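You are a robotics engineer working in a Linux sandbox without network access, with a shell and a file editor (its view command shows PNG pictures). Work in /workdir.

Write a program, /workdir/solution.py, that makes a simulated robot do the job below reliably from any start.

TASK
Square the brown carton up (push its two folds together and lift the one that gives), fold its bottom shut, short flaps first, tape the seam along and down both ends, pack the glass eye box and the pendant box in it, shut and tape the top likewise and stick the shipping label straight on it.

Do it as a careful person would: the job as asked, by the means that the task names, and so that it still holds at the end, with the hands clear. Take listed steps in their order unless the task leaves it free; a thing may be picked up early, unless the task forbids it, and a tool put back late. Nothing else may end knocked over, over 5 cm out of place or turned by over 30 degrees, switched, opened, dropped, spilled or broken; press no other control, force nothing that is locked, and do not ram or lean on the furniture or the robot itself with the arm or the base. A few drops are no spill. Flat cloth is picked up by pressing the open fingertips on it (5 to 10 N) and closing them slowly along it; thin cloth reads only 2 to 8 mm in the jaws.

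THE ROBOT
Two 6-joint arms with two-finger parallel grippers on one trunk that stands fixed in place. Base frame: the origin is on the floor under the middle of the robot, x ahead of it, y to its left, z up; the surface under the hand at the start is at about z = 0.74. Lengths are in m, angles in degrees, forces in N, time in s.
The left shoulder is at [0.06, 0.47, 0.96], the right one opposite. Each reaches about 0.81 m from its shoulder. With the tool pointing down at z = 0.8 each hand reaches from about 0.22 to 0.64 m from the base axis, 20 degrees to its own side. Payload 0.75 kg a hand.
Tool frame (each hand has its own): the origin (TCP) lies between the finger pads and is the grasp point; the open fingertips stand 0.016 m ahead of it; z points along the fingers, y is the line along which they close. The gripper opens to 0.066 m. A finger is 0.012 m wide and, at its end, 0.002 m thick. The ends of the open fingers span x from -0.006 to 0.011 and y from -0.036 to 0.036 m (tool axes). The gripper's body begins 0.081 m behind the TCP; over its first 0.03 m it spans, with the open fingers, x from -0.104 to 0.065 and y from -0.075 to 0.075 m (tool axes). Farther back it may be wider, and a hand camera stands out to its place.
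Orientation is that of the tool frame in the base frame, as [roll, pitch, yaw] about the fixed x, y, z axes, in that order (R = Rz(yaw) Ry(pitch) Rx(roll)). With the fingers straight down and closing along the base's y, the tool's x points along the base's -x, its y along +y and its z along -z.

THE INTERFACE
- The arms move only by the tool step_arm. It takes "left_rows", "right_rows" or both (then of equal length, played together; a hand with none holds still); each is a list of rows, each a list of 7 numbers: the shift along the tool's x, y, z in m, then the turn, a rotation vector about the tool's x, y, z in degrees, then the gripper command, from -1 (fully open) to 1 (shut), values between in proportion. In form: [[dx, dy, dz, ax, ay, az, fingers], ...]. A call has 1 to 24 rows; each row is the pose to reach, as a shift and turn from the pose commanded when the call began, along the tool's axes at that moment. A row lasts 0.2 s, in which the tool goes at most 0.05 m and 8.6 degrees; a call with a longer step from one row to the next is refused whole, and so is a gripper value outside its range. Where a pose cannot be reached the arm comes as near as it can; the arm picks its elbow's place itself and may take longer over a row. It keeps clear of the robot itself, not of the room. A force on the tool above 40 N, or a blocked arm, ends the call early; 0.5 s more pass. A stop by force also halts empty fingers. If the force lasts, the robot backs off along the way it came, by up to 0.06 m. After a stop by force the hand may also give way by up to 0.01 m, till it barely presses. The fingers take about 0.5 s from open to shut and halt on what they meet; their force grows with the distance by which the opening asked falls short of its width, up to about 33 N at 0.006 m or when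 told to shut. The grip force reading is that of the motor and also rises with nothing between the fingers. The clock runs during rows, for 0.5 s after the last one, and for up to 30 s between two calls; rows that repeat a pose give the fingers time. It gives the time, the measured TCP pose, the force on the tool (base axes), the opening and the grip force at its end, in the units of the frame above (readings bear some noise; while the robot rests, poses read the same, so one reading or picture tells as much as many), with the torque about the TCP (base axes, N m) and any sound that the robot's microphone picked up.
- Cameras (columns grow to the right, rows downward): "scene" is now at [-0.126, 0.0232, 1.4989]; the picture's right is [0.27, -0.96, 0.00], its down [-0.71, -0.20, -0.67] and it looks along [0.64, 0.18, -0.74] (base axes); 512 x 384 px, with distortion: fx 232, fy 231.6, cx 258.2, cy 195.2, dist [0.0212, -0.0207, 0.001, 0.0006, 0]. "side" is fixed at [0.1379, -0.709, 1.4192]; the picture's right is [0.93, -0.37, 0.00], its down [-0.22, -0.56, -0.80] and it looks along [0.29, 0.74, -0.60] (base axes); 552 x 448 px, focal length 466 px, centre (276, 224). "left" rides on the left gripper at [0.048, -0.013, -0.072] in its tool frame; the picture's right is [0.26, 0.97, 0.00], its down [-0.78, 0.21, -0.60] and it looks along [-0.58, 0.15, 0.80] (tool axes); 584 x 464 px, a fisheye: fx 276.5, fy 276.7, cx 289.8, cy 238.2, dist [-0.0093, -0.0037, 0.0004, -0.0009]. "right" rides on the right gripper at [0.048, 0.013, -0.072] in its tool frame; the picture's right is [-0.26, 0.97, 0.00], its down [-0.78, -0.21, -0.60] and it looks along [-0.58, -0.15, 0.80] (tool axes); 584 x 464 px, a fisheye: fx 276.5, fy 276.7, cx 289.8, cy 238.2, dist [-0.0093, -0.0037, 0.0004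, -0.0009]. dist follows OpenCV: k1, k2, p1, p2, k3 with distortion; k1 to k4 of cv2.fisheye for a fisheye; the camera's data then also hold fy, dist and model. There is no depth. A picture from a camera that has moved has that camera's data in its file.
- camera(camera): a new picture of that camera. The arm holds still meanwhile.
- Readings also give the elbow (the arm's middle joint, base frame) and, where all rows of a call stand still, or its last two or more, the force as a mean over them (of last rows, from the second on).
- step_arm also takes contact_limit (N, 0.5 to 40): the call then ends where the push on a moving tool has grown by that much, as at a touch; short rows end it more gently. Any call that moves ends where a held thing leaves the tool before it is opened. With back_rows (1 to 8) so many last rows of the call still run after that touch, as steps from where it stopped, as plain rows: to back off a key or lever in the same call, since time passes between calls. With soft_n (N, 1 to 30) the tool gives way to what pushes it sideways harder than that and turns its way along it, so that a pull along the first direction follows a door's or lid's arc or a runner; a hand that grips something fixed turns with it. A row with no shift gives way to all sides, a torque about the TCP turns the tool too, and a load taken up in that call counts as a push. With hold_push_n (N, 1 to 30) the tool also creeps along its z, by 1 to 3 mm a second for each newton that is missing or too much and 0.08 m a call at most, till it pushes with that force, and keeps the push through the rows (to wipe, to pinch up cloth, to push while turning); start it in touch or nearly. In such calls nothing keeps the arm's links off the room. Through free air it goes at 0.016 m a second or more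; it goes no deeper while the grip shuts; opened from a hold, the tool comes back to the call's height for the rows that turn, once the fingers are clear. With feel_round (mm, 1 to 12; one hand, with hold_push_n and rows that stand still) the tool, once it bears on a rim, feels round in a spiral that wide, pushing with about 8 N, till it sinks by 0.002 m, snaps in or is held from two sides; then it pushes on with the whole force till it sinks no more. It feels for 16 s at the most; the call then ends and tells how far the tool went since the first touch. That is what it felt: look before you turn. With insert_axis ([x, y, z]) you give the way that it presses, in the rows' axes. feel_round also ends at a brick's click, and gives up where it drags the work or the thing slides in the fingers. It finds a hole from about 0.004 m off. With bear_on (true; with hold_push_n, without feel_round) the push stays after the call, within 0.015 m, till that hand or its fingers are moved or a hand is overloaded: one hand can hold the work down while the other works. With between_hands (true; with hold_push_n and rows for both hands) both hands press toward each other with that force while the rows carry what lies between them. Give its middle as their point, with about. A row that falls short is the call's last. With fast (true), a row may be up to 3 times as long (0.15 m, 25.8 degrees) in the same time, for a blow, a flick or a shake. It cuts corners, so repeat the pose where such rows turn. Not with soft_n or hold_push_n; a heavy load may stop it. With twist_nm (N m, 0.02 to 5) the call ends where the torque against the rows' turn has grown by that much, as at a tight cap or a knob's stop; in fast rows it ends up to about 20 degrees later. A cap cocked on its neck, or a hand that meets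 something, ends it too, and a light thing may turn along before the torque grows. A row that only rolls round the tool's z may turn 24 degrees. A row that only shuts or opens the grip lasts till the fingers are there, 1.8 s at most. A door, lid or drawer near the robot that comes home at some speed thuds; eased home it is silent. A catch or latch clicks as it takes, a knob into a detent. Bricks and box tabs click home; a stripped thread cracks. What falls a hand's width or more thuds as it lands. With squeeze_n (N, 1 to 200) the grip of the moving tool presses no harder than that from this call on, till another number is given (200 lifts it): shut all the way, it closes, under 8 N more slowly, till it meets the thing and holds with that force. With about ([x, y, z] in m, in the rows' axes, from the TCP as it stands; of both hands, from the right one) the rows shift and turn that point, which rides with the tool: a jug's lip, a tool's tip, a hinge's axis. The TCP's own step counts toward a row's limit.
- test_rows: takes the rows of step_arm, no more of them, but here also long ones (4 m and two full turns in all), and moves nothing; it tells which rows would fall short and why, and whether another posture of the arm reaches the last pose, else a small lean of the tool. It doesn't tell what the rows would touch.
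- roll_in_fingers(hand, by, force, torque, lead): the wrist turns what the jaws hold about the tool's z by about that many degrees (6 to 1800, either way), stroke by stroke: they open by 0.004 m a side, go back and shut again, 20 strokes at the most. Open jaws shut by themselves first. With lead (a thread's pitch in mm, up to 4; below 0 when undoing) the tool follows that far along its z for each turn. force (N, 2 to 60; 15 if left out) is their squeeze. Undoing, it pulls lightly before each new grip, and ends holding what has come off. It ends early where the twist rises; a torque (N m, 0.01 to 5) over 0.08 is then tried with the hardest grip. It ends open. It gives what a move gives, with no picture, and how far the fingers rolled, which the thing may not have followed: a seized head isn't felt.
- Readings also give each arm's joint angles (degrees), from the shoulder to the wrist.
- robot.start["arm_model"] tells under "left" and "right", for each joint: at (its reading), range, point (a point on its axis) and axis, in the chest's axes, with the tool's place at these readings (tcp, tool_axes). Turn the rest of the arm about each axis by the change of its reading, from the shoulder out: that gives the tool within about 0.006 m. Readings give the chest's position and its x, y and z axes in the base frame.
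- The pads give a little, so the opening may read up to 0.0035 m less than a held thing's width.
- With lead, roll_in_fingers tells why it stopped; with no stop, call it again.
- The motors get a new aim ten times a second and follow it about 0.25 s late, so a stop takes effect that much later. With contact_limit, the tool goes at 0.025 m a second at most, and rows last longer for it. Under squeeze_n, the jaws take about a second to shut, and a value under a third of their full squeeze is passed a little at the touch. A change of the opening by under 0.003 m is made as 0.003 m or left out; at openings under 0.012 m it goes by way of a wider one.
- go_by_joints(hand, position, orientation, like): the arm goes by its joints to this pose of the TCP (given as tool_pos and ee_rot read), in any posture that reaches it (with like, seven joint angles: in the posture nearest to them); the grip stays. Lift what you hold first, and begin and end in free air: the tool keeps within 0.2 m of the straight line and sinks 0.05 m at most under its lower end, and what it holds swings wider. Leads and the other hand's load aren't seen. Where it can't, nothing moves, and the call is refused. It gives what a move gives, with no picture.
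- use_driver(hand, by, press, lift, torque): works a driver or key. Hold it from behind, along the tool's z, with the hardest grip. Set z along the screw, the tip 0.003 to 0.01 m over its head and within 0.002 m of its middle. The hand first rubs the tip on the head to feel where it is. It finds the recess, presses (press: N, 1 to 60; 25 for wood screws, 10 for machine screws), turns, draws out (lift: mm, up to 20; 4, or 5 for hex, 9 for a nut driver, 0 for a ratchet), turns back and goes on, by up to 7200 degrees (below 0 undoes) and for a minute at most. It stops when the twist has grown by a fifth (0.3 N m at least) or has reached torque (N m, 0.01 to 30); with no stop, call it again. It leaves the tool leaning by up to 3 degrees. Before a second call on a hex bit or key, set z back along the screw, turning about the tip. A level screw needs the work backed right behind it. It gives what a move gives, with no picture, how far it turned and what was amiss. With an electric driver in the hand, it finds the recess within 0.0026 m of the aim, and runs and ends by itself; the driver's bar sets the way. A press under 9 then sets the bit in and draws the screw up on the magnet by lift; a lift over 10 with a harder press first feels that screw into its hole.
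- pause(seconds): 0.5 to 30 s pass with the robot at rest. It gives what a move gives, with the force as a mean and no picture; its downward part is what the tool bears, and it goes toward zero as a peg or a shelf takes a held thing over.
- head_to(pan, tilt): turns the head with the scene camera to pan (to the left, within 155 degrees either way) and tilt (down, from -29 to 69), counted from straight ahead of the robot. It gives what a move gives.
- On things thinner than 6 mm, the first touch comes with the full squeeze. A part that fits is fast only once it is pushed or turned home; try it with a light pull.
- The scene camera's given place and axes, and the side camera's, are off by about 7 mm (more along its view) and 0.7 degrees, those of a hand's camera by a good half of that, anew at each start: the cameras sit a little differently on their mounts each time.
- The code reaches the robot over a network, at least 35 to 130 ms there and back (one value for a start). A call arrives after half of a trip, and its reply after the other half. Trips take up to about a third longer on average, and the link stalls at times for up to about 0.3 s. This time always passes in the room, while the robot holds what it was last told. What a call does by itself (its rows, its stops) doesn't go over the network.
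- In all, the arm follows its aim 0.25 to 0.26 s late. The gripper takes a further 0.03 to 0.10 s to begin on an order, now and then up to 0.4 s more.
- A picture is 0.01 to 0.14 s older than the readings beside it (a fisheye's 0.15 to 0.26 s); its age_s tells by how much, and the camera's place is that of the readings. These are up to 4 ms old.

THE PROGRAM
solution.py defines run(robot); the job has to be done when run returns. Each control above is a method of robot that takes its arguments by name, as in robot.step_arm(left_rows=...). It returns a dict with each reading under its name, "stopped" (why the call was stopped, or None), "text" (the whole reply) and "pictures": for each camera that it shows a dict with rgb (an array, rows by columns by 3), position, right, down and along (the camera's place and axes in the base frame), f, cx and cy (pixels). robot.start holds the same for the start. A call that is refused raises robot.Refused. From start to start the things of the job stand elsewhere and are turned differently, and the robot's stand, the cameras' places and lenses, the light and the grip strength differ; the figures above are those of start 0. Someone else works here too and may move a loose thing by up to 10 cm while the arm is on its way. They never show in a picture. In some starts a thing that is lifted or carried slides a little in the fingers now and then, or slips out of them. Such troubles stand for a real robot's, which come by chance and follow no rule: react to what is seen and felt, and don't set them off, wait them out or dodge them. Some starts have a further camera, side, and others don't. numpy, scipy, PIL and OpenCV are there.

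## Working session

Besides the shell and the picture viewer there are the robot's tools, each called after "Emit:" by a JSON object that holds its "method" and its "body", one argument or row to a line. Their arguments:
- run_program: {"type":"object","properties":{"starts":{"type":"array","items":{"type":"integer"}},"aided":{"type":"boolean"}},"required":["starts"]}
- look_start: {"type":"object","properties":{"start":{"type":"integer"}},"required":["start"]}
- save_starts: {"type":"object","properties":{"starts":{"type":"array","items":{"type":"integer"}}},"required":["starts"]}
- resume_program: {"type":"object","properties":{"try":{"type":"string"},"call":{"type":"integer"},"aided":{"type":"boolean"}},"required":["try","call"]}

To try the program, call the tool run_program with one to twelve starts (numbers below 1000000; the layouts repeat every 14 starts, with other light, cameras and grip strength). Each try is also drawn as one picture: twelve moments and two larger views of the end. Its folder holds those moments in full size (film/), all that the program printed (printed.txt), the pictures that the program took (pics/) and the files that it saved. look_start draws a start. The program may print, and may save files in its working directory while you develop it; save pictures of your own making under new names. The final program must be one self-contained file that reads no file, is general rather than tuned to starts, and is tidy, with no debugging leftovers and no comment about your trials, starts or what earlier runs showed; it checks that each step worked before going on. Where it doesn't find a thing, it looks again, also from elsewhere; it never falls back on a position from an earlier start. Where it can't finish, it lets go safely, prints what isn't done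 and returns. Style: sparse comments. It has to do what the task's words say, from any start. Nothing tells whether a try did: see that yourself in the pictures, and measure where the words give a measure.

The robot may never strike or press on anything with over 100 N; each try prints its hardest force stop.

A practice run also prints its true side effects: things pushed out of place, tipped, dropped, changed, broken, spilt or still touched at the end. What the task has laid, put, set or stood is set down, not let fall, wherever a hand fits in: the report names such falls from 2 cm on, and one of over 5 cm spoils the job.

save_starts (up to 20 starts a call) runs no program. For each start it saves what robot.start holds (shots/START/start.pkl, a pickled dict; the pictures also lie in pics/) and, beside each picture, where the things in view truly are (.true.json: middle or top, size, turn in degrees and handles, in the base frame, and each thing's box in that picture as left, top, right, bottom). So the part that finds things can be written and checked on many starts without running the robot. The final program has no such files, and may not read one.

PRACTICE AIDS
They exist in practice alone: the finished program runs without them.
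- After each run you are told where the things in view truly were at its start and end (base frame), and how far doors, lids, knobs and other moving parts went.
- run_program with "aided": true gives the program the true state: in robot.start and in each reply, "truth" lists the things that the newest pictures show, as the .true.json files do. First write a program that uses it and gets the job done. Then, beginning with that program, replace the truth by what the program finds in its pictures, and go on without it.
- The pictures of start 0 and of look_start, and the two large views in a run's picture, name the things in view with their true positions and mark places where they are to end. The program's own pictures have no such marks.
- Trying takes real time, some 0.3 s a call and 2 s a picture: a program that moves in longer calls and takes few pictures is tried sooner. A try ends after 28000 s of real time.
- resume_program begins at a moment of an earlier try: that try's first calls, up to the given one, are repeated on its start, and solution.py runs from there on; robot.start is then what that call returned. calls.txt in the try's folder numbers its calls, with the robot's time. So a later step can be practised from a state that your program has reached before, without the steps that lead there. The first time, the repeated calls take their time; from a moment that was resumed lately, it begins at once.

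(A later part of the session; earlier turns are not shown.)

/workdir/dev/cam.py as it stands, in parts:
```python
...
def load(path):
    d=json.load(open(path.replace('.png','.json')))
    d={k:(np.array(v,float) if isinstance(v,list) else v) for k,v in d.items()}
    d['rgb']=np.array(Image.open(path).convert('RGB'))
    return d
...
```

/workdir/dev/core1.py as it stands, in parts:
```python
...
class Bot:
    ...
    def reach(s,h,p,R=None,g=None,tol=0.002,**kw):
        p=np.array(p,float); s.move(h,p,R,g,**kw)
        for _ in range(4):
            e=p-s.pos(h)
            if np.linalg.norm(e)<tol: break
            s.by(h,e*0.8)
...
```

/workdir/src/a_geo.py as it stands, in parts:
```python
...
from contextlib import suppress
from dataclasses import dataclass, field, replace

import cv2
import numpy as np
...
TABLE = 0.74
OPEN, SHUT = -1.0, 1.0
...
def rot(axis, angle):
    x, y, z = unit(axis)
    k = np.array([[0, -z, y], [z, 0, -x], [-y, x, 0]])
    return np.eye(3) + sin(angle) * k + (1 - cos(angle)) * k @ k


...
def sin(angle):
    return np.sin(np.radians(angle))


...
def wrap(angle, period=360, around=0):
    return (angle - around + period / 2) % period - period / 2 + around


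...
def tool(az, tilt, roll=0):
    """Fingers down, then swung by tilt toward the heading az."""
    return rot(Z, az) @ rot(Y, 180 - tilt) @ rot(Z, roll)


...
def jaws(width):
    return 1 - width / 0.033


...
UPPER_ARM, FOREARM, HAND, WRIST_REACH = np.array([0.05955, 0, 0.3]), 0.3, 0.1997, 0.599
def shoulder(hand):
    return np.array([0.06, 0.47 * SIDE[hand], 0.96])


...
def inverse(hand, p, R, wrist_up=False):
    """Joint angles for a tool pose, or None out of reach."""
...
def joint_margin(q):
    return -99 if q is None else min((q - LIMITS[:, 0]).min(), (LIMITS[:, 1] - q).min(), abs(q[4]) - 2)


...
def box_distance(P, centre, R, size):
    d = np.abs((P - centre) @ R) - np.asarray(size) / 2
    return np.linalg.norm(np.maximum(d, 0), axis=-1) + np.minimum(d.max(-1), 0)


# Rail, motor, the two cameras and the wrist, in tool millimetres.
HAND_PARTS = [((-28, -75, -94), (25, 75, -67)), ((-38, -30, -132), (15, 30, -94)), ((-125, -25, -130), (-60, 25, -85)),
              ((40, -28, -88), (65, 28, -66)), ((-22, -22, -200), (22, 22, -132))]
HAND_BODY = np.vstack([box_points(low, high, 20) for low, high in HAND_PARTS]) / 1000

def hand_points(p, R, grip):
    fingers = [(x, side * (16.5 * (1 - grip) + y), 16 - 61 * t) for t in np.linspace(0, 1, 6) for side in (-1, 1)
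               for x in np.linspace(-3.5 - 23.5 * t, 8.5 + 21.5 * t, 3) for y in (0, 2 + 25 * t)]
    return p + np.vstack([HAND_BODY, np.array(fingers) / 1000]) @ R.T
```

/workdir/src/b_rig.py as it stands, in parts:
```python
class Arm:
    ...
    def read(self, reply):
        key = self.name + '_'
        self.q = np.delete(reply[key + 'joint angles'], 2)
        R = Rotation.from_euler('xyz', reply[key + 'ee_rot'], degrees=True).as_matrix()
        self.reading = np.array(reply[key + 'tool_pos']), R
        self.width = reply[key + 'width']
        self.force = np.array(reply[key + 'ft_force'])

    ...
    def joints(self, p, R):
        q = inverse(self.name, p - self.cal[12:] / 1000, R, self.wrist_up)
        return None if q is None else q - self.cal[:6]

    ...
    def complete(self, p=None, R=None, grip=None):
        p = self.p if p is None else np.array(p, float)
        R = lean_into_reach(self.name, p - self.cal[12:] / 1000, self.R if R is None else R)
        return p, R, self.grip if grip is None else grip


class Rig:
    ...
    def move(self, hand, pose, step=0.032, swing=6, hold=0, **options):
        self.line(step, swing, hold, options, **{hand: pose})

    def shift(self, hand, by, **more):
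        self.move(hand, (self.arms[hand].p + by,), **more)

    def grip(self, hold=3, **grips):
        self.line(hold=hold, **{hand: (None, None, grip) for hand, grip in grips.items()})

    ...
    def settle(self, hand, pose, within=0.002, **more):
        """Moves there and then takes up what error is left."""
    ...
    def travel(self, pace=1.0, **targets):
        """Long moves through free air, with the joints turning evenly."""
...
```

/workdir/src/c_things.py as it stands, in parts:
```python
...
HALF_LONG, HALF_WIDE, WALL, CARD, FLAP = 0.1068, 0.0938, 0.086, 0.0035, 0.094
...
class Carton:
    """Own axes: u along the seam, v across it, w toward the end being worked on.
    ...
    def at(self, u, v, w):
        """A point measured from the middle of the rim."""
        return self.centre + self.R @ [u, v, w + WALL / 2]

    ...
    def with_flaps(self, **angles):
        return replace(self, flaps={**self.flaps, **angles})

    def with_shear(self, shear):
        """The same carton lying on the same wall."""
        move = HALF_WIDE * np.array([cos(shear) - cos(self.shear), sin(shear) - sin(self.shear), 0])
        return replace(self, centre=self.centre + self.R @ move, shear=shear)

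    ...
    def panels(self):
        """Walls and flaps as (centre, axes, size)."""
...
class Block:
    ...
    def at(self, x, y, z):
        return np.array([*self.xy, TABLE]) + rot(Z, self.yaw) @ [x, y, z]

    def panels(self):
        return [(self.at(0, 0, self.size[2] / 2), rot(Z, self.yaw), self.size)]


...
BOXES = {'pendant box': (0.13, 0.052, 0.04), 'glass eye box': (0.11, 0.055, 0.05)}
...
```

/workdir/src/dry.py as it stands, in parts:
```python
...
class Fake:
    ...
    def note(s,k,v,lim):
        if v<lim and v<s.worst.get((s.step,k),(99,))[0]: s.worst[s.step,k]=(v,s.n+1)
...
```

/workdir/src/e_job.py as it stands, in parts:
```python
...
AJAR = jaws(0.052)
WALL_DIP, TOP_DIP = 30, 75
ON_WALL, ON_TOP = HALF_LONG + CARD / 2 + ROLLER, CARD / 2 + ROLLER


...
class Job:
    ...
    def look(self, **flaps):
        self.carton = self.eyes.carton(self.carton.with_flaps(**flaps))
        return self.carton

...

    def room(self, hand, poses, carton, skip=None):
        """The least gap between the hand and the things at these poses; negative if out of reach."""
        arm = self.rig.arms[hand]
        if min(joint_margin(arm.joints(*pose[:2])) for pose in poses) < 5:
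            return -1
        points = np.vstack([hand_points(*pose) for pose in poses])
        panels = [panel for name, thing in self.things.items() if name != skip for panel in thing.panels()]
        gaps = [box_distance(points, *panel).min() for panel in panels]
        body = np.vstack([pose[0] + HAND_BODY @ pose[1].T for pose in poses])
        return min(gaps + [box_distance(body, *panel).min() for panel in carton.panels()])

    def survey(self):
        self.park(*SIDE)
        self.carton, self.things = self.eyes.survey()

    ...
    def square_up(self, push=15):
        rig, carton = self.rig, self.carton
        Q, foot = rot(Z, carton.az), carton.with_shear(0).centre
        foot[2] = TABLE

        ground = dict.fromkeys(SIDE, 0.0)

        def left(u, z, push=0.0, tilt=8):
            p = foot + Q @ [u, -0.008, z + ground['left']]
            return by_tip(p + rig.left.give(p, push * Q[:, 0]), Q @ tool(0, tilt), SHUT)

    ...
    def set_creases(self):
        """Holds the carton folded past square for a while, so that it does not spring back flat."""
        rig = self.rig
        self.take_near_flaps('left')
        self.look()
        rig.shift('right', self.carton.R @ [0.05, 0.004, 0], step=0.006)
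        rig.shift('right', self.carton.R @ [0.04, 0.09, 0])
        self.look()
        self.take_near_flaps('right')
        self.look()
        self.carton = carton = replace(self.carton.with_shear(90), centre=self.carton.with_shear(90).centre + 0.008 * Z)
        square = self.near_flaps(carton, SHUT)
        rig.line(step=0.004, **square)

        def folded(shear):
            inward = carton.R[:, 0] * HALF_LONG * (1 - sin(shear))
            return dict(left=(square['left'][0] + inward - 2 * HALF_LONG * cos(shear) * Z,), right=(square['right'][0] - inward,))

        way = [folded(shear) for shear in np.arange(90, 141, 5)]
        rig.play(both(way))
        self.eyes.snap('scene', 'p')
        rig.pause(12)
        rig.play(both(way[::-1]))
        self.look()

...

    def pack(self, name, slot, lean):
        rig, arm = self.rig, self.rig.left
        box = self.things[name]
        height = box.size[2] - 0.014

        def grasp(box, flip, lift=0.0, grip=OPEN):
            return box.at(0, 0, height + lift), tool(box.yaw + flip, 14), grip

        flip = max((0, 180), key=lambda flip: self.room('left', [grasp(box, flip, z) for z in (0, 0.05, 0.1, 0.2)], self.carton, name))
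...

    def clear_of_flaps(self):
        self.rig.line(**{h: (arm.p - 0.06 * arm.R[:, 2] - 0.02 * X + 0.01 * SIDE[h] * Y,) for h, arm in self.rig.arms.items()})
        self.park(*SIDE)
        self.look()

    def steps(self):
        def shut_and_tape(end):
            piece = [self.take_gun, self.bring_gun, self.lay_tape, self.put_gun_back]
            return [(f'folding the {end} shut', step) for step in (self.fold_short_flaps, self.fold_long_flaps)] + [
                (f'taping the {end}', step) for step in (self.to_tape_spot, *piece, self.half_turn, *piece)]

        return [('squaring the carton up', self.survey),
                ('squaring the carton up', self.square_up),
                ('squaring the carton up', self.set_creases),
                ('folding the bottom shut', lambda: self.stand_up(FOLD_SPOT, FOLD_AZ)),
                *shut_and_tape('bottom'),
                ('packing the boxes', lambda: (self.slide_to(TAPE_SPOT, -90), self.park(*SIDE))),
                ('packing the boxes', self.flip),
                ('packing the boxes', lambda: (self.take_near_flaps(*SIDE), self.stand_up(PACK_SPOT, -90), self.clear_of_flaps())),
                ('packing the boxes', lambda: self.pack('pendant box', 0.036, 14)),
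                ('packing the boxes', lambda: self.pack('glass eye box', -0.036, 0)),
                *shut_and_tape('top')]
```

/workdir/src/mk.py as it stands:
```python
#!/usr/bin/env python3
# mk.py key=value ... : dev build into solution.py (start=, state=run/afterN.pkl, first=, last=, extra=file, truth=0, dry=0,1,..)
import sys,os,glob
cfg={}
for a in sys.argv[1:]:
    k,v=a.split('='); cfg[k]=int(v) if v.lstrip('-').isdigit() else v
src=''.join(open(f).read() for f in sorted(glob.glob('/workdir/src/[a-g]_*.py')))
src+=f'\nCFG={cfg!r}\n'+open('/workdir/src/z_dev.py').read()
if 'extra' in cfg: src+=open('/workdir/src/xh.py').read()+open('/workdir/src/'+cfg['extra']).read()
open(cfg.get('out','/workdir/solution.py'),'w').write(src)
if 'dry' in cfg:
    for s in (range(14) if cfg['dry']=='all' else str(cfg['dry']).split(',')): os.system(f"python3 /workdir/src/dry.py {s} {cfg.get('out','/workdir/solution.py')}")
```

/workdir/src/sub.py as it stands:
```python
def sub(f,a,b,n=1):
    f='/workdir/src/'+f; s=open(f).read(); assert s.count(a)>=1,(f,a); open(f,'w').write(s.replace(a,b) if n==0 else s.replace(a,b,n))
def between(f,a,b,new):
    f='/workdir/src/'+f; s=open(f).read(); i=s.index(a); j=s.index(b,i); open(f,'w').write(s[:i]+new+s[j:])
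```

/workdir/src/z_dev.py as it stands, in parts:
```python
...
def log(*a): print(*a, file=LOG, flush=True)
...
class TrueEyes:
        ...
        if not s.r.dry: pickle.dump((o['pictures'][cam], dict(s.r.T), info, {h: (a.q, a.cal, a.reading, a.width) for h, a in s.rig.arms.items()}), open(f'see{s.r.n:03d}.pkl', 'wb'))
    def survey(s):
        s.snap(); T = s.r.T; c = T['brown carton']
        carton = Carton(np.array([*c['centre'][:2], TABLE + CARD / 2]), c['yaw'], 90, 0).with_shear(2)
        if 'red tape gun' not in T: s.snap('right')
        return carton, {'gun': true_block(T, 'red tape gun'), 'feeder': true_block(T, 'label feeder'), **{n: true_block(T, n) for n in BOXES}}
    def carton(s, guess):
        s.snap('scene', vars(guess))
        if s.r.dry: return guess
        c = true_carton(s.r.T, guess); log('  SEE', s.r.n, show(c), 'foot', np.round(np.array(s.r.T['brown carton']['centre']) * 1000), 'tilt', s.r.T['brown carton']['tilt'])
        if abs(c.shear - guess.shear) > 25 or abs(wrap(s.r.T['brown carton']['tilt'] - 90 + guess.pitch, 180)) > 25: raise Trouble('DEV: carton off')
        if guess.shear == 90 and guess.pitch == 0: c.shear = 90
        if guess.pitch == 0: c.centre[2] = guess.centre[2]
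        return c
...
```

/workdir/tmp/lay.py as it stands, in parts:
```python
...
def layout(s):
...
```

```bash
cd /workdir; cat tmp/lay.py; cat tmp/h.py
```

```text
import json
def layout(s):
    T={}
    for f in glob.glob(f'/workdir/shots/{s}/pics/*.true.json'):
        for t in json.load(open(f))['things']: T[t['name']]=t
    th={n:Block(np.array(T[n]['centre'][:2]),T[n]['yaw'],tuple(T[n]['size'])) for n in BOXES}
    t=T['shipping label']; th['feeder']=Feeder(np.array(t['centre'][:2]),t['yaw']+90,LABEL)
    if 'red tape gun' in T: t=T['red tape gun']; th['gun']=Gun(np.array(t['centre'][:2]),t['yaw'],GUN)
    c=T['brown carton']; carton=Carton(np.array([*c['centre'][:2],TABLE+CARD/2]),c['yaw'],90,0).with_shear(2)
    return carton,th,T
import glob,numpy as np
exec(''.join(open(f).read() for f in sorted(glob.glob('/workdir/src/[a-g]_*.py'))))
np.set_printoptions(precision=3,suppress=True,linewidth=170)
```

```bash
cd /workdir/src; cat > /tmp/ed.py <<'EOF'
exec(open('/workdir/src/sub.py').read())
sub('z_dev.py',"TABLE + CARD / 2]), c['yaw'], 90, 0).with_shear(2)","TABLE + CARD / 2 + HALF_WIDE]), c['yaw'], 90, 90).with_shear(2)")
sub('e_job.py',"carton.with_shear(0).centre","carton.with_shear(90).centre")
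sub('../tmp/lay.py',"TABLE+CARD/2]),c['yaw'],90,0)","TABLE+CARD/2+HALF_WIDE]),c['yaw'],90,90)")
EOF
python3 /tmp/ed.py; cat > /workdir/tmp/s.py <<'EOF'
exec(open('/workdir/tmp/h.py').read()); exec(open('/workdir/tmp/lay.py').read())
import itertools
C=Carton(np.array([0.37,-0.06,TABLE+0.05]),-90,0,far_end_shut=True).with_flaps(L=-21,R=-21)
for s in range(14):
    c,th,T=layout(s); out=[]
    for name in ('glass eye box','pendant box'):
        b=th.pop(name); pan=[p for t in th.values() for p in t.panels()]+C.panels(); res={}
        for flip,lean,tilt in itertools.product((0,180),(-10,0,10),(25,15)):
            R=rot(Z,b.yaw+flip)@rot(X,lean)@tool(0,tilt)
            poses=[(b.at(0,0,b.size[2]-0.007+z),R,OPEN) for z in (0,0.02,0.04,0.06,0.1,0.2)]
            m=min(joint_margin(inverse('left',*p[:2])) for p in poses)
            P=np.vstack([hand_points(*p) for p in poses])
            res[flip,lean,tilt]=-99 if m<5 else 1000*min(min(box_distance(P,*q).min() for q in pan),box_distance(P,[-0.11,0,0.733],np.eye(3),[0.6,1.4,0.2]).min())
        f=lambda leans,tilt:max((round(v),round(wrap(b.yaw+k[0]))) for k,v in res.items() if k[1] in leans and k[2]==tilt)
        out.append(f"{name[0]} ({b.xy[0]:.2f},{b.xy[1]:.2f}) {f((0,),25)} {f((0,),15)} lean {f((-10,10),25)[0]}")
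    print(s,*out,sep=' | ')
EOF
python3 /workdir/tmp/s.py
```

```text
0 | g (0.30,0.16) (-99, 128) (-2, -52) lean 12 | p (0.40,0.21) (1, -86) (1, 94) lean 4
1 | g (0.31,0.26) (36, -73) (40, -73) lean 37 | p (0.42,0.27) (66, -88) (59, -88) lean 74
2 | g (0.25,0.33) (0, 92) (4, 92) lean 11 | p (0.36,0.31) (23, -102) (24, -102) lean 37
3 | g (0.31,0.15) (-2, 99) (-1, 99) lean -1 | p (0.40,0.18) (17, -92) (12, 88) lean 18
4 | g (0.32,0.23) (40, -82) (38, -82) lean 35 | p (0.41,0.16) (3, -105) (0, 75) lean 6
5 | g (0.29,0.20) (29, -90) (30, 90) lean 39 | p (0.45,0.25) (22, 51) (15, 51) lean 27
6 | g (0.30,0.22) (13, -85) (14, -85) lean 16 | p (0.38,0.21) (6, -89) (4, -89) lean 14
7 | g (0.28,0.20) (16, -91) (18, -91) lean 27 | p (0.39,0.24) (31, -66) (24, -66) lean 30
8 | g (0.31,0.26) (25, -91) (24, -91) lean 27 | p (0.40,0.18) (0, 87) (1, 87) lean 4
9 | g (0.26,0.27) (10, 105) (8, 105) lean 23 | p (0.30,0.15) (7, -16) (0, -16) lean 11
10 | g (0.36,0.17) (14, -86) (7, 94) lean 15 | p (0.45,0.18) (0, 87) (1, 87) lean 4
11 | g (0.34,0.20) (28, 64) (32, 64) lean 31 | p (0.44,0.17) (-2, 82) (2, 82) lean 0
12 | g (0.29,0.16) (1, -104) (1, -104) lean 9 | p (0.40,0.18) (0, 87) (1, 87) lean 4
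13 | g (0.26,0.28) (1, 94) (8, 94) lean 13 | p (0.35,0.30) (0, 86) (1, 86) lean 4
```

```bash
cat > /workdir/tmp/s.py <<'EOF'
exec(open('/workdir/tmp/h.py').read()); exec(open('/workdir/tmp/lay.py').read())
import itertools
C=Carton(np.array([0.37,-0.06,TABLE+0.05]),-90,0,far_end_shut=True).with_flaps(L=-21,R=-21)
for s in range(14):
    c,th,T=layout(s); out=[]
    for name in ('glass eye box','pendant box'):
        b=th.pop(name); pan={k[0]:t.panels() for k,t in th.items()}; pan['C']=C.panels(); pan['B']=[([-0.11,0,0.733],np.eye(3),[0.6,1.4,0.2])]; res=[]
        for flip,lean,tilt,al in itertools.product((0,180),(-10,0,10),(25,15),(-0.012,0,0.012)):
            R=rot(Z,b.yaw+flip)@rot(X,lean)@tool(0,tilt)
            poses=[(b.at(al,0,b.size[2]-0.004+z),R,OPEN) for z in (0,0.02,0.04,0.06,0.1,0.2)]
            m=min(joint_margin(inverse('left',*p[:2])) for p in poses)
            if m<5: continue
            P=np.vstack([hand_points(*p) for p in poses])
            d=min((round(1000*min(box_distance(P,*q).min() for q in v)),k) for k,v in pan.items())
            res.append((*d,round(wrap(b.yaw+flip)),lean,tilt,round(al*1000)))
        f=lambda ok:' '.join(map(str,max([r for r in res if ok(r)] or ['-'])))
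        out.append(f"{name[0]} ({b.xy[0]:.2f},{b.xy[1]:.2f}) [{f(lambda r:r[3]==0 and r[4]==25)}] [{f(lambda r:1)}]")
    print(s,*out,sep=' | ')
EOF
python3 /workdir/tmp/s.py; cd /workdir; python3 - <<'EOF'
import json,glob
for s in (0,):
    for f in glob.glob(f'/workdir/shots/{s}/pics/*scene*.true.json'):
        for t in json.load(open(f))['things']:
            if 'carton' not in t['name']: print({k:v for k,v in t.items() if k!='box'})
EOF
```

```text
0 | g (0.30,0.16) [-1 C -52 0 25 12] [21 C -52 -10 25 -12] | p (0.40,0.21) [0 f 94 0 25 12] [7 f -86 10 25 12]
1 | g (0.31,0.26) [40 B -73 0 25 -12] [41 p -73 -10 25 12] | p (0.42,0.27) [75 f -88 0 25 -12] [82 f -88 10 25 -12]
2 | g (0.25,0.33) [3 B 92 0 25 12] [13 B 92 10 15 12] | p (0.36,0.31) [26 f 78 0 25 12] [40 f -102 10 25 -12]
3 | g (0.31,0.15) [3 C -81 0 25 -12] [7 C -81 -10 25 -12] | p (0.40,0.18) [29 C -92 0 25 -12] [30 C -92 10 25 -12]
4 | g (0.32,0.23) [42 B -82 0 25 -12] [44 p -82 0 15 -12] | p (0.41,0.16) [3 C -105 0 25 0] [8 C 75 -10 15 -12]
5 | g (0.29,0.20) [29 B 90 0 25 12] [42 p 90 10 15 12] | p (0.45,0.25) [32 f 51 0 25 -12] [37 f 51 -10 25 -12]
6 | g (0.30,0.22) [15 p -85 0 25 -12] [18 p -85 10 15 -12] | p (0.38,0.21) [10 f -89 0 25 -12] [19 f -89 10 25 -12]
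7 | g (0.28,0.20) [16 B -91 0 25 12] [35 B 89 10 15 0] | p (0.39,0.24) [43 f -66 0 25 -12] [43 f -66 0 25 -12]
8 | g (0.31,0.26) [29 p -91 0 25 -12] [31 p -91 10 25 -12] | p (0.40,0.18) [0 f 87 0 25 0] [5 f 87 -10 15 0]
9 | g (0.26,0.27) [14 B 105 0 25 -12] [26 B 105 10 25 -12] | p (0.30,0.15) [7 C -16 0 25 0] [13 B -16 -10 15 12]
10 | g (0.36,0.17) [22 p -86 0 25 -12] [24 p -86 10 25 -12] | p (0.45,0.18) [0 f 87 0 25 0] [5 f 87 -10 15 0]
11 | g (0.34,0.20) [32 p 64 0 25 12] [37 C 64 -10 15 0] | p (0.44,0.17) [0 f 82 0 25 -12] [2 f 82 -10 25 -12]
12 | g (0.29,0.16) [11 C -104 0 25 -12] [18 C -104 10 25 -12] | p (0.40,0.18) [0 f 87 0 25 0] [5 f 87 -10 15 0]
13 | g (0.26,0.28) [4 B 94 0 25 12] [16 B -86 -10 15 -12] | p (0.35,0.30) [0 f 86 0 25 12] [7 f 86 -10 15 12]
{'name': 'glass eye box', 'centre': [0.297, 0.156, 0.765], 'size': [0.11, 0.055, 0.05], 'yaw': -52.0, 'tilt': 0, 'foot_top_z': [0.74, 0.79]}
{'name': 'pendant box', 'centre': [0.402, 0.206, 0.76], 'size': [0.13, 0.052, 0.04], 'yaw': 94.0, 'tilt': 0, 'foot_top_z': [0.74, 0.78]}
{'name': 'shipping label', 'centre': [0.51, 0.18, 0.815], 'size': [0.092, 0.114, 0.0], 'yaw': -90.0, 'tilt': 0, 'foot_top_z': [0.814, 0.816]}
```

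View /workdir/start0/pics/000_left.png

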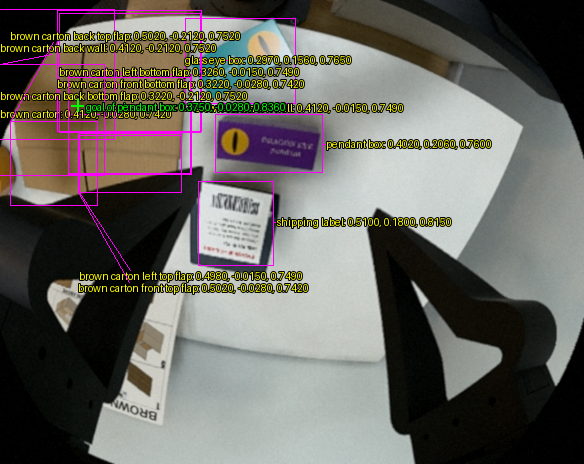

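```bash
cat > /workdir/tmp/s.py <<'EOF'
exec(open('/workdir/tmp/h.py').read())
import itertools
for spot,az in (((0.37,-0.06),-90),((0.38,-0.08),-95),((0.38,-0.08),-100)):
  C=Carton(np.array([*spot,TABLE+0.05]),az,0,far_end_shut=True).with_flaps(L=-21,R=-21)
  for h,u,lean in ((0.046,0.04,12),(0.046,0.04,16),(0.036,-0.032,0),(0.036,-0.038,-6)):
    res=[]
    for tilt,v in itertools.product((10,15,20,25,30),(-0.02,-0.01,0,0.005,0.01,0.015,0.02)):
        R=C.R@rot(Y,-lean)@tool(90,tilt)
        poses=[(C.at(u,v,h-WALL+z),R,jaws(0.064)) for z in (0,0.02,0.04,0.06,0.08,0.1,0.12,0.15)]
        m=min(joint_margin(inverse('left',*p[:2])) for p in poses)
        w=max(np.linalg.norm(p[0]-HAND*R[:,2]-shoulder('left')) for p in poses)
        P=np.vstack([hand_points(*p) for p in poses])
        res.append((round(1000*min(box_distance(P,*q).min() for q in C.panels())),tilt,v,round(m),round(w,3)))
    print(spot,az,u,lean,sorted(res)[::-1][:3])
EOF
python3 /workdir/tmp/s.py
```

```text
(0.37, -0.06) -90 0.04 12 [(6, 30, 0.02, 8, np.float64(0.601)), (5, 30, 0.015, 8, np.float64(0.599)), (5, 25, 0.01, 8, np.float64(0.604))]
(0.37, -0.06) -90 0.04 16 [(5, 25, 0.01, 11, np.float64(0.592)), (3, 20, 0.015, 10, np.float64(0.601)), (2, 30, 0.02, 11, np.float64(0.59))]
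(0.37, -0.06) -90 -0.032 0 [(2, 10, 0.01, 12, np.float64(0.598)), (1, 20, 0.015, 14, np.float64(0.583)), (1, 20, 0, 16, np.float64(0.576))]
(0.37, -0.06) -90 -0.038 -6 [(3, 20, 0.015, 11, np.float64(0.594)), (2, 25, 0.01, 13, np.float64(0.583)), (1, 25, 0.02, 12, np.float64(0.587))]
(0.38, -0.08) -95 0.04 12 [(6, 30, 0.02, -99, np.float64(0.617)), (5, 30, 0.015, -99, np.float64(0.614)), (5, 25, 0.01, -99, np.float64(0.62))]
(0.38, -0.08) -95 0.04 16 [(5, 25, 0.01, -99, np.float64(0.609)), (3, 20, 0.015, -99, np.float64(0.619)), (2, 30, 0.02, -99, np.float64(0.606))]
(0.38, -0.08) -95 -0.032 0 [(2, 10, 0.01, -99, np.float64(0.62)), (1, 20, 0.015, 9, np.float64(0.602)), (1, 20, 0, 11, np.float64(0.594))]
(0.38, -0.08) -95 -0.038 -6 [(3, 20, 0.015, -99, np.float64(0.613)), (2, 25, 0.01, 8, np.float64(0.6)), (1, 25, 0.02, 6, np.float64(0.605))]
(0.38, -0.08) -100 0.04 12 [(6, 30, 0.02, -99, np.float64(0.611)), (5, 30, 0.015, -99, np.float64(0.608)), (5, 25, 0.01, -99, np.float64(0.614))]
(0.38, -0.08) -100 0.04 16 [(5, 25, 0.01, 8, np.float64(0.604)), (3, 20, 0.015, -99, np.float64(0.616)), (2, 30, 0.02, 7, np.float64(0.6))]
(0.38, -0.08) -100 -0.032 0 [(2, 10, 0.01, -99, np.float64(0.62)), (1, 20, 0.015, 10, np.float64(0.6)), (1, 20, 0, 12, np.float64(0.591))]
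(0.38, -0.08) -100 -0.038 -6 [(3, 20, 0.015, -99, np.float64(0.61)), (2, 25, 0.01, 10, np.float64(0.595)), (1, 25, 0.02, 8, np.float64(0.601))]
```

```bash
cd /workdir/src; cat > /tmp/ed.py <<'EOF'
exec(open('/workdir/src/sub.py').read())
between('a_geo.py',"HAND_PARTS = [","HAND_BODY =","""HAND_PARTS = [((-28, -75, -94), (25, 75, -67)), ((-38, -30, -132), (15, 30, -94)), ((-104, -25, -111), (-60, 25, -85)),
              ((-125, -25, -130), (-60, 25, -111)), ((40, -28, -88), (65, 28, -66)), ((-22, -22, -200), (22, 22, -132))]
PLATFORM = np.array([-0.11, 0, 0.733]), np.eye(3), (0.6, 1.4, 0.2)
""")
sub('a_geo.py',"from dataclasses import dataclass, field, replace\n","from dataclasses import dataclass, field, replace\nfrom itertools import product\n")
between('e_job.py',"    def room(self","    def survey",'''    def room(self, hand, poses, skip=None):
        """The least gap between the hand and the things at these poses; negative if out of reach."""
        arm = self.rig.arms[hand]
        if min(joint_margin(arm.joints(*arm.complete(*pose)[:2])) for pose in poses) < 5:
            return -1
        points = np.vstack([hand_points(*pose) for pose in poses])
        things = [self.carton] + [thing for name, thing in self.things.items() if name != skip]
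        return min(box_distance(points, *panel).min() for panel in [PLATFORM] + [p for t in things for p in t.panels()])

''')
between('e_job.py',"    def pack(self","    def clear_of_flaps",'''    def pick_box(self, name):
        """Takes a box across its width, leaning the hand away from whatever stands close by."""
        rig, box = self.rig, self.things[name]

        def grasp(way, lift=0.0):
            flip, lean, tilt, along = way
            Q = rot(Z, box.yaw + flip) @ rot(X, lean)
            p = box.at(0, 0, box.size[2] - BOX_BITE) + along * Q[:, 0] + 0.004 * sin(lean) * Q[:, 1]
            return p + lift * Z + min(lift, 0.03) * (Q[:, 2] - Z), Q @ tool(0, tilt), OPEN

        def merit(way):
            room = self.room('left', [grasp(way, z) for z in (0, 0.02, 0.04, 0.07, 0.11, 0.16, 0.22)], name)
            return min(room, 0.014) - 0.0003 * abs(way[1]) - 0.0003 * abs(way[2] - PACK_TILT) - 0.1 * abs(way[3] - 0.008)

        way = max(product((0, 180), (-14, -7, 0, 7, 14), (18, PACK_TILT, 34), (-0.008, 0.008)), key=merit)
        self.eyes.note(way, merit(way))
        rig.travel(left=grasp(way, 0.22))
        rig.move('left', grasp(way, 0.07))
        box = self.things[name] = self.eyes.box(name, box)
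        rig.settle('left', grasp(way, 0.035))
        rig.settle('left', grasp(way), step=0.008)
        rig.move('left', (None, None, SHUT), hold=7, squeeze_n=BOX_SQUEEZE)
        rig.shift('left', 0.03 * Z, step=0.008)
        rig.shift('left', 0.19 * Z, step=0.025)
        return way[3]

    def pack(self, name, slot, lean):
        rig, height = self.rig, self.things[name].size[2] - BOX_BITE
        along = self.pick_box(name)
        carton = self.look()

        def inside(lift, ahead):
            R = carton.R @ rot(Y, -lean) @ tool(90, PACK_TILT)
            return carton.at(slot, ahead, height + lift - WALL + 0.027 * sin(lean)), R

        rig.travel(left=(carton.at(-0.04, along, 0.17), carton.R @ tool(90, PACK_TILT)))
        rig.settle('left', inside(0.2, along))
        rig.move('left', inside(0.15, along), step=0.012)
        rig.move('left', inside(0.13, 0.015), step=0.012)
        self.look()
        rig.move('left', inside(0.02, 0.015), step=0.012)
        rig.move('left', inside(0.002, 0.015), step=0.005)
        self.look()
        rig.grip(left=OPEN)
        self.look()
        rig.move('left', inside(0.14, 0.015), step=0.015)
        rig.move('left', (carton.at(-0.06, 0, 0.16), carton.R @ tool(90, PACK_TILT)), squeeze_n=200)
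        del self.things[name]
        self.look()

''')
sub('e_job.py',"""self.pack('pendant box', 0.036, 14)""","""self.pack('glass eye box', 0.04, 16)""")
sub('e_job.py',"""self.pack('glass eye box', -0.036, 0)""","""self.pack('pendant box', -0.03, 0)""")
sub('e_job.py',"WALL_DIP, TOP_DIP = 30, 75\n","WALL_DIP, TOP_DIP = 30, 75\nPACK_TILT, BOX_BITE, BOX_SQUEEZE = 26, 0.006, 11\n")
sub('z_dev.py',"    def survey(s):","    def note(s, *a): log('  NOTE', *a)\n    def survey(s):")
sub('z_dev.py',"        if abs(c.shear - guess.shear)","""        if guess.far_end_shut and guess.pitch == 0: log('   BOX', *[f"{n[0]} {np.round(c.R.T @ (s.r.T[n]['centre'] - c.at(0, 0, -WALL)) * 1000)} y{wrap(s.r.T[n]['yaw'] - c.az, 180):.0f} t{s.r.T[n]['tilt']}" for n in BOXES])\n        if abs(c.shear - guess.shear)""")
EOF
python3 /tmp/ed.py; ls ../runs | tail -2; python3 mk.py start=0 state=083_start0/after18.pkl last=20 dry=0 cc=1; grep NOTE ../tmp/dry/log.txt
```

```text
082_start0
083_start0
[0] calls 384 t 274 
  19:<lambda>: L glass eye box=-14@334 
  20:<lambda>: L pendant box=-20@365, L feeder=6@361, L table=4@363, L body-carton=-1@378
  NOTE (0, -7, 26, 0.008) 0.0119
  NOTE (180, 14, 26, -0.008) 0.0023728703789028336
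```

Emit:
{"method": "resume_program", "body": {
  "try": "083_start0",
  "call": 322,
  "aided": true
}}

```text
start 0: the program ran to its end; ended at 628 s after 52 calls; force stops 0; side effects: none; picture: runs/084_start0/film.png
truly, at the start (base frame, m): brown carton middle [0.412, -0.028, 0.742], turned -90.0 degrees; glass eye box middle [0.297, 0.156, 0.765], turned -52.0 degrees; brown carton inside top [0.375, -0.028, 0.836], turned -90.0 degrees; pendant box middle [0.402, 0.206, 0.76], turned 94.0 degrees; shipping label middle [0.51, 0.18, 0.815], turned -90.0 degrees; brown carton left bottom flap middle [0.326, -0.015, 0.749], turned to 0.0 degrees (shut 90.0, open 0.0); brown carton front bottom flap middle [0.322, -0.028, 0.742], turned to 0.0 degrees (shut 90.0, open 0.0); brown carton left wall middle [0.412, -0.015, 0.749], turned to 2.0 degrees (shut 90.0, open 0.0); brown carton back bottom flap middle [0.322, -0.212, 0.752], turned to 0.0 degrees (shut 90.0, open 0.0); brown carton back wall middle [0.412, -0.212, 0.752], turned to 178.0 degrees (shut 90.0, open 0.0); brown carton right bottom flap middle [0.326, -0.225, 0.745], turned to -0.0 degrees (shut 90.0, open 0.0); brown carton left top flap middle [0.498, -0.015, 0.749], turned to 0.0 degrees (shut 90.0, open 0.0); brown carton front top flap middle [0.502, -0.028, 0.742], turned to 0.0 degrees (shut 90.0, open 0.0); brown carton right wall middle [0.412, -0.225, 0.745], turned to 2.0 degrees (shut 90.0, open 0.0); brown carton back top flap middle [0.502, -0.212, 0.752], turned to 0.0 degrees (shut 90.0, open 0.0); brown carton right top flap middle [0.498, -0.225, 0.745], turned to -0.0 degrees (shut 90.0, open 0.0)
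truly, at the end (base frame, m): brown carton middle [0.276, -0.061, 0.786], turned 89.0 degrees; glass eye box middle [0.38, -0.107, 0.773], turned 1.0 degrees; pendant box middle [0.395, -0.025, 0.767], turned 178.0 degrees; shipping label middle [0.51, 0.18, 0.815], turned -90.0 degrees; brown carton right top flap middle [0.371, 0.063, 0.869], turned to -20.8 degrees (shut 90.0, open 0.0); brown carton back top flap middle [0.466, -0.059, 0.875], turned to -1.0 degrees (shut 90.0, open 0.0); brown carton front top flap middle [0.277, -0.061, 0.876], turned to 1.2 degrees (shut 90.0, open 0.0); brown carton right wall middle [0.371, 0.047, 0.785], turned to 88.8 degrees (shut 90.0, open 0.0); brown carton left top flap middle [0.37, -0.183, 0.869], turned to -19.7 degrees (shut 90.0, open 0.0); brown carton back wall middle [0.465, -0.059, 0.785], turned to 91.2 degrees (shut 90.0, open 0.0); brown carton right bottom flap middle [0.371, 0.0, 0.746], turned to 89.7 degrees (shut 90.0, open 0.0); brown carton back bottom flap middle [0.417, -0.059, 0.742], turned to 89.8 degrees (shut 90.0, open 0.0); brown carton front bottom flap middle [0.323, -0.061, 0.742], turned to 89.7 degrees (shut 90.0, open 0.0); brown carton left wall middle [0.369, -0.167, 0.785], turned to 88.8 degrees (shut 90.0, open 0.0); brown carton left bottom flap middle [0.369, -0.12, 0.746], turned to 89.7 degrees (shut 90.0, open 0.0); label feeder middle [0.536, 0.18, 0.777], turned -90.0 degrees
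truly, parts that move: brown carton left bottom flap turns from 90 (shut) to 0 (open) degrees: 0 at the start, 0 to 89.7 on the way, 89.7 at the end; brown carton front bottom flap turns from 90 (shut) to 0 (open) degrees: 0 at the start, 0 to 89.7 on the way, 89.7 at the end; brown carton left wall turns from 90 (shut) to 0 (open) degrees: 2 at the start, 2 to 88.8 on the way, 88.8 at the end; brown carton back bottom flap turns from 90 (shut) to 0 (open) degrees: 0 at the start, 0 to 89.9 on the way, 89.8 at the end; brown carton back wall turns from 90 (shut) to 0 (open) degrees: 178 at the start, 91.2 to 178 on the way, 91.2 at the end; brown carton right bottom flap turns from 90 (shut) to 0 (open) degrees: -0 at the start, -0 to 89.7 on the way, 89.7 at the end; brown carton left top flap turns from 90 (shut) to 0 (open) degrees: 0 at the start, -39.8 to 1 on the way, -19.7 at the end; brown carton front top flap turns from 90 (shut) to 0 (open) degrees: 0 at the start, 0 to 1.2 on the way, 1.2 at the end
```

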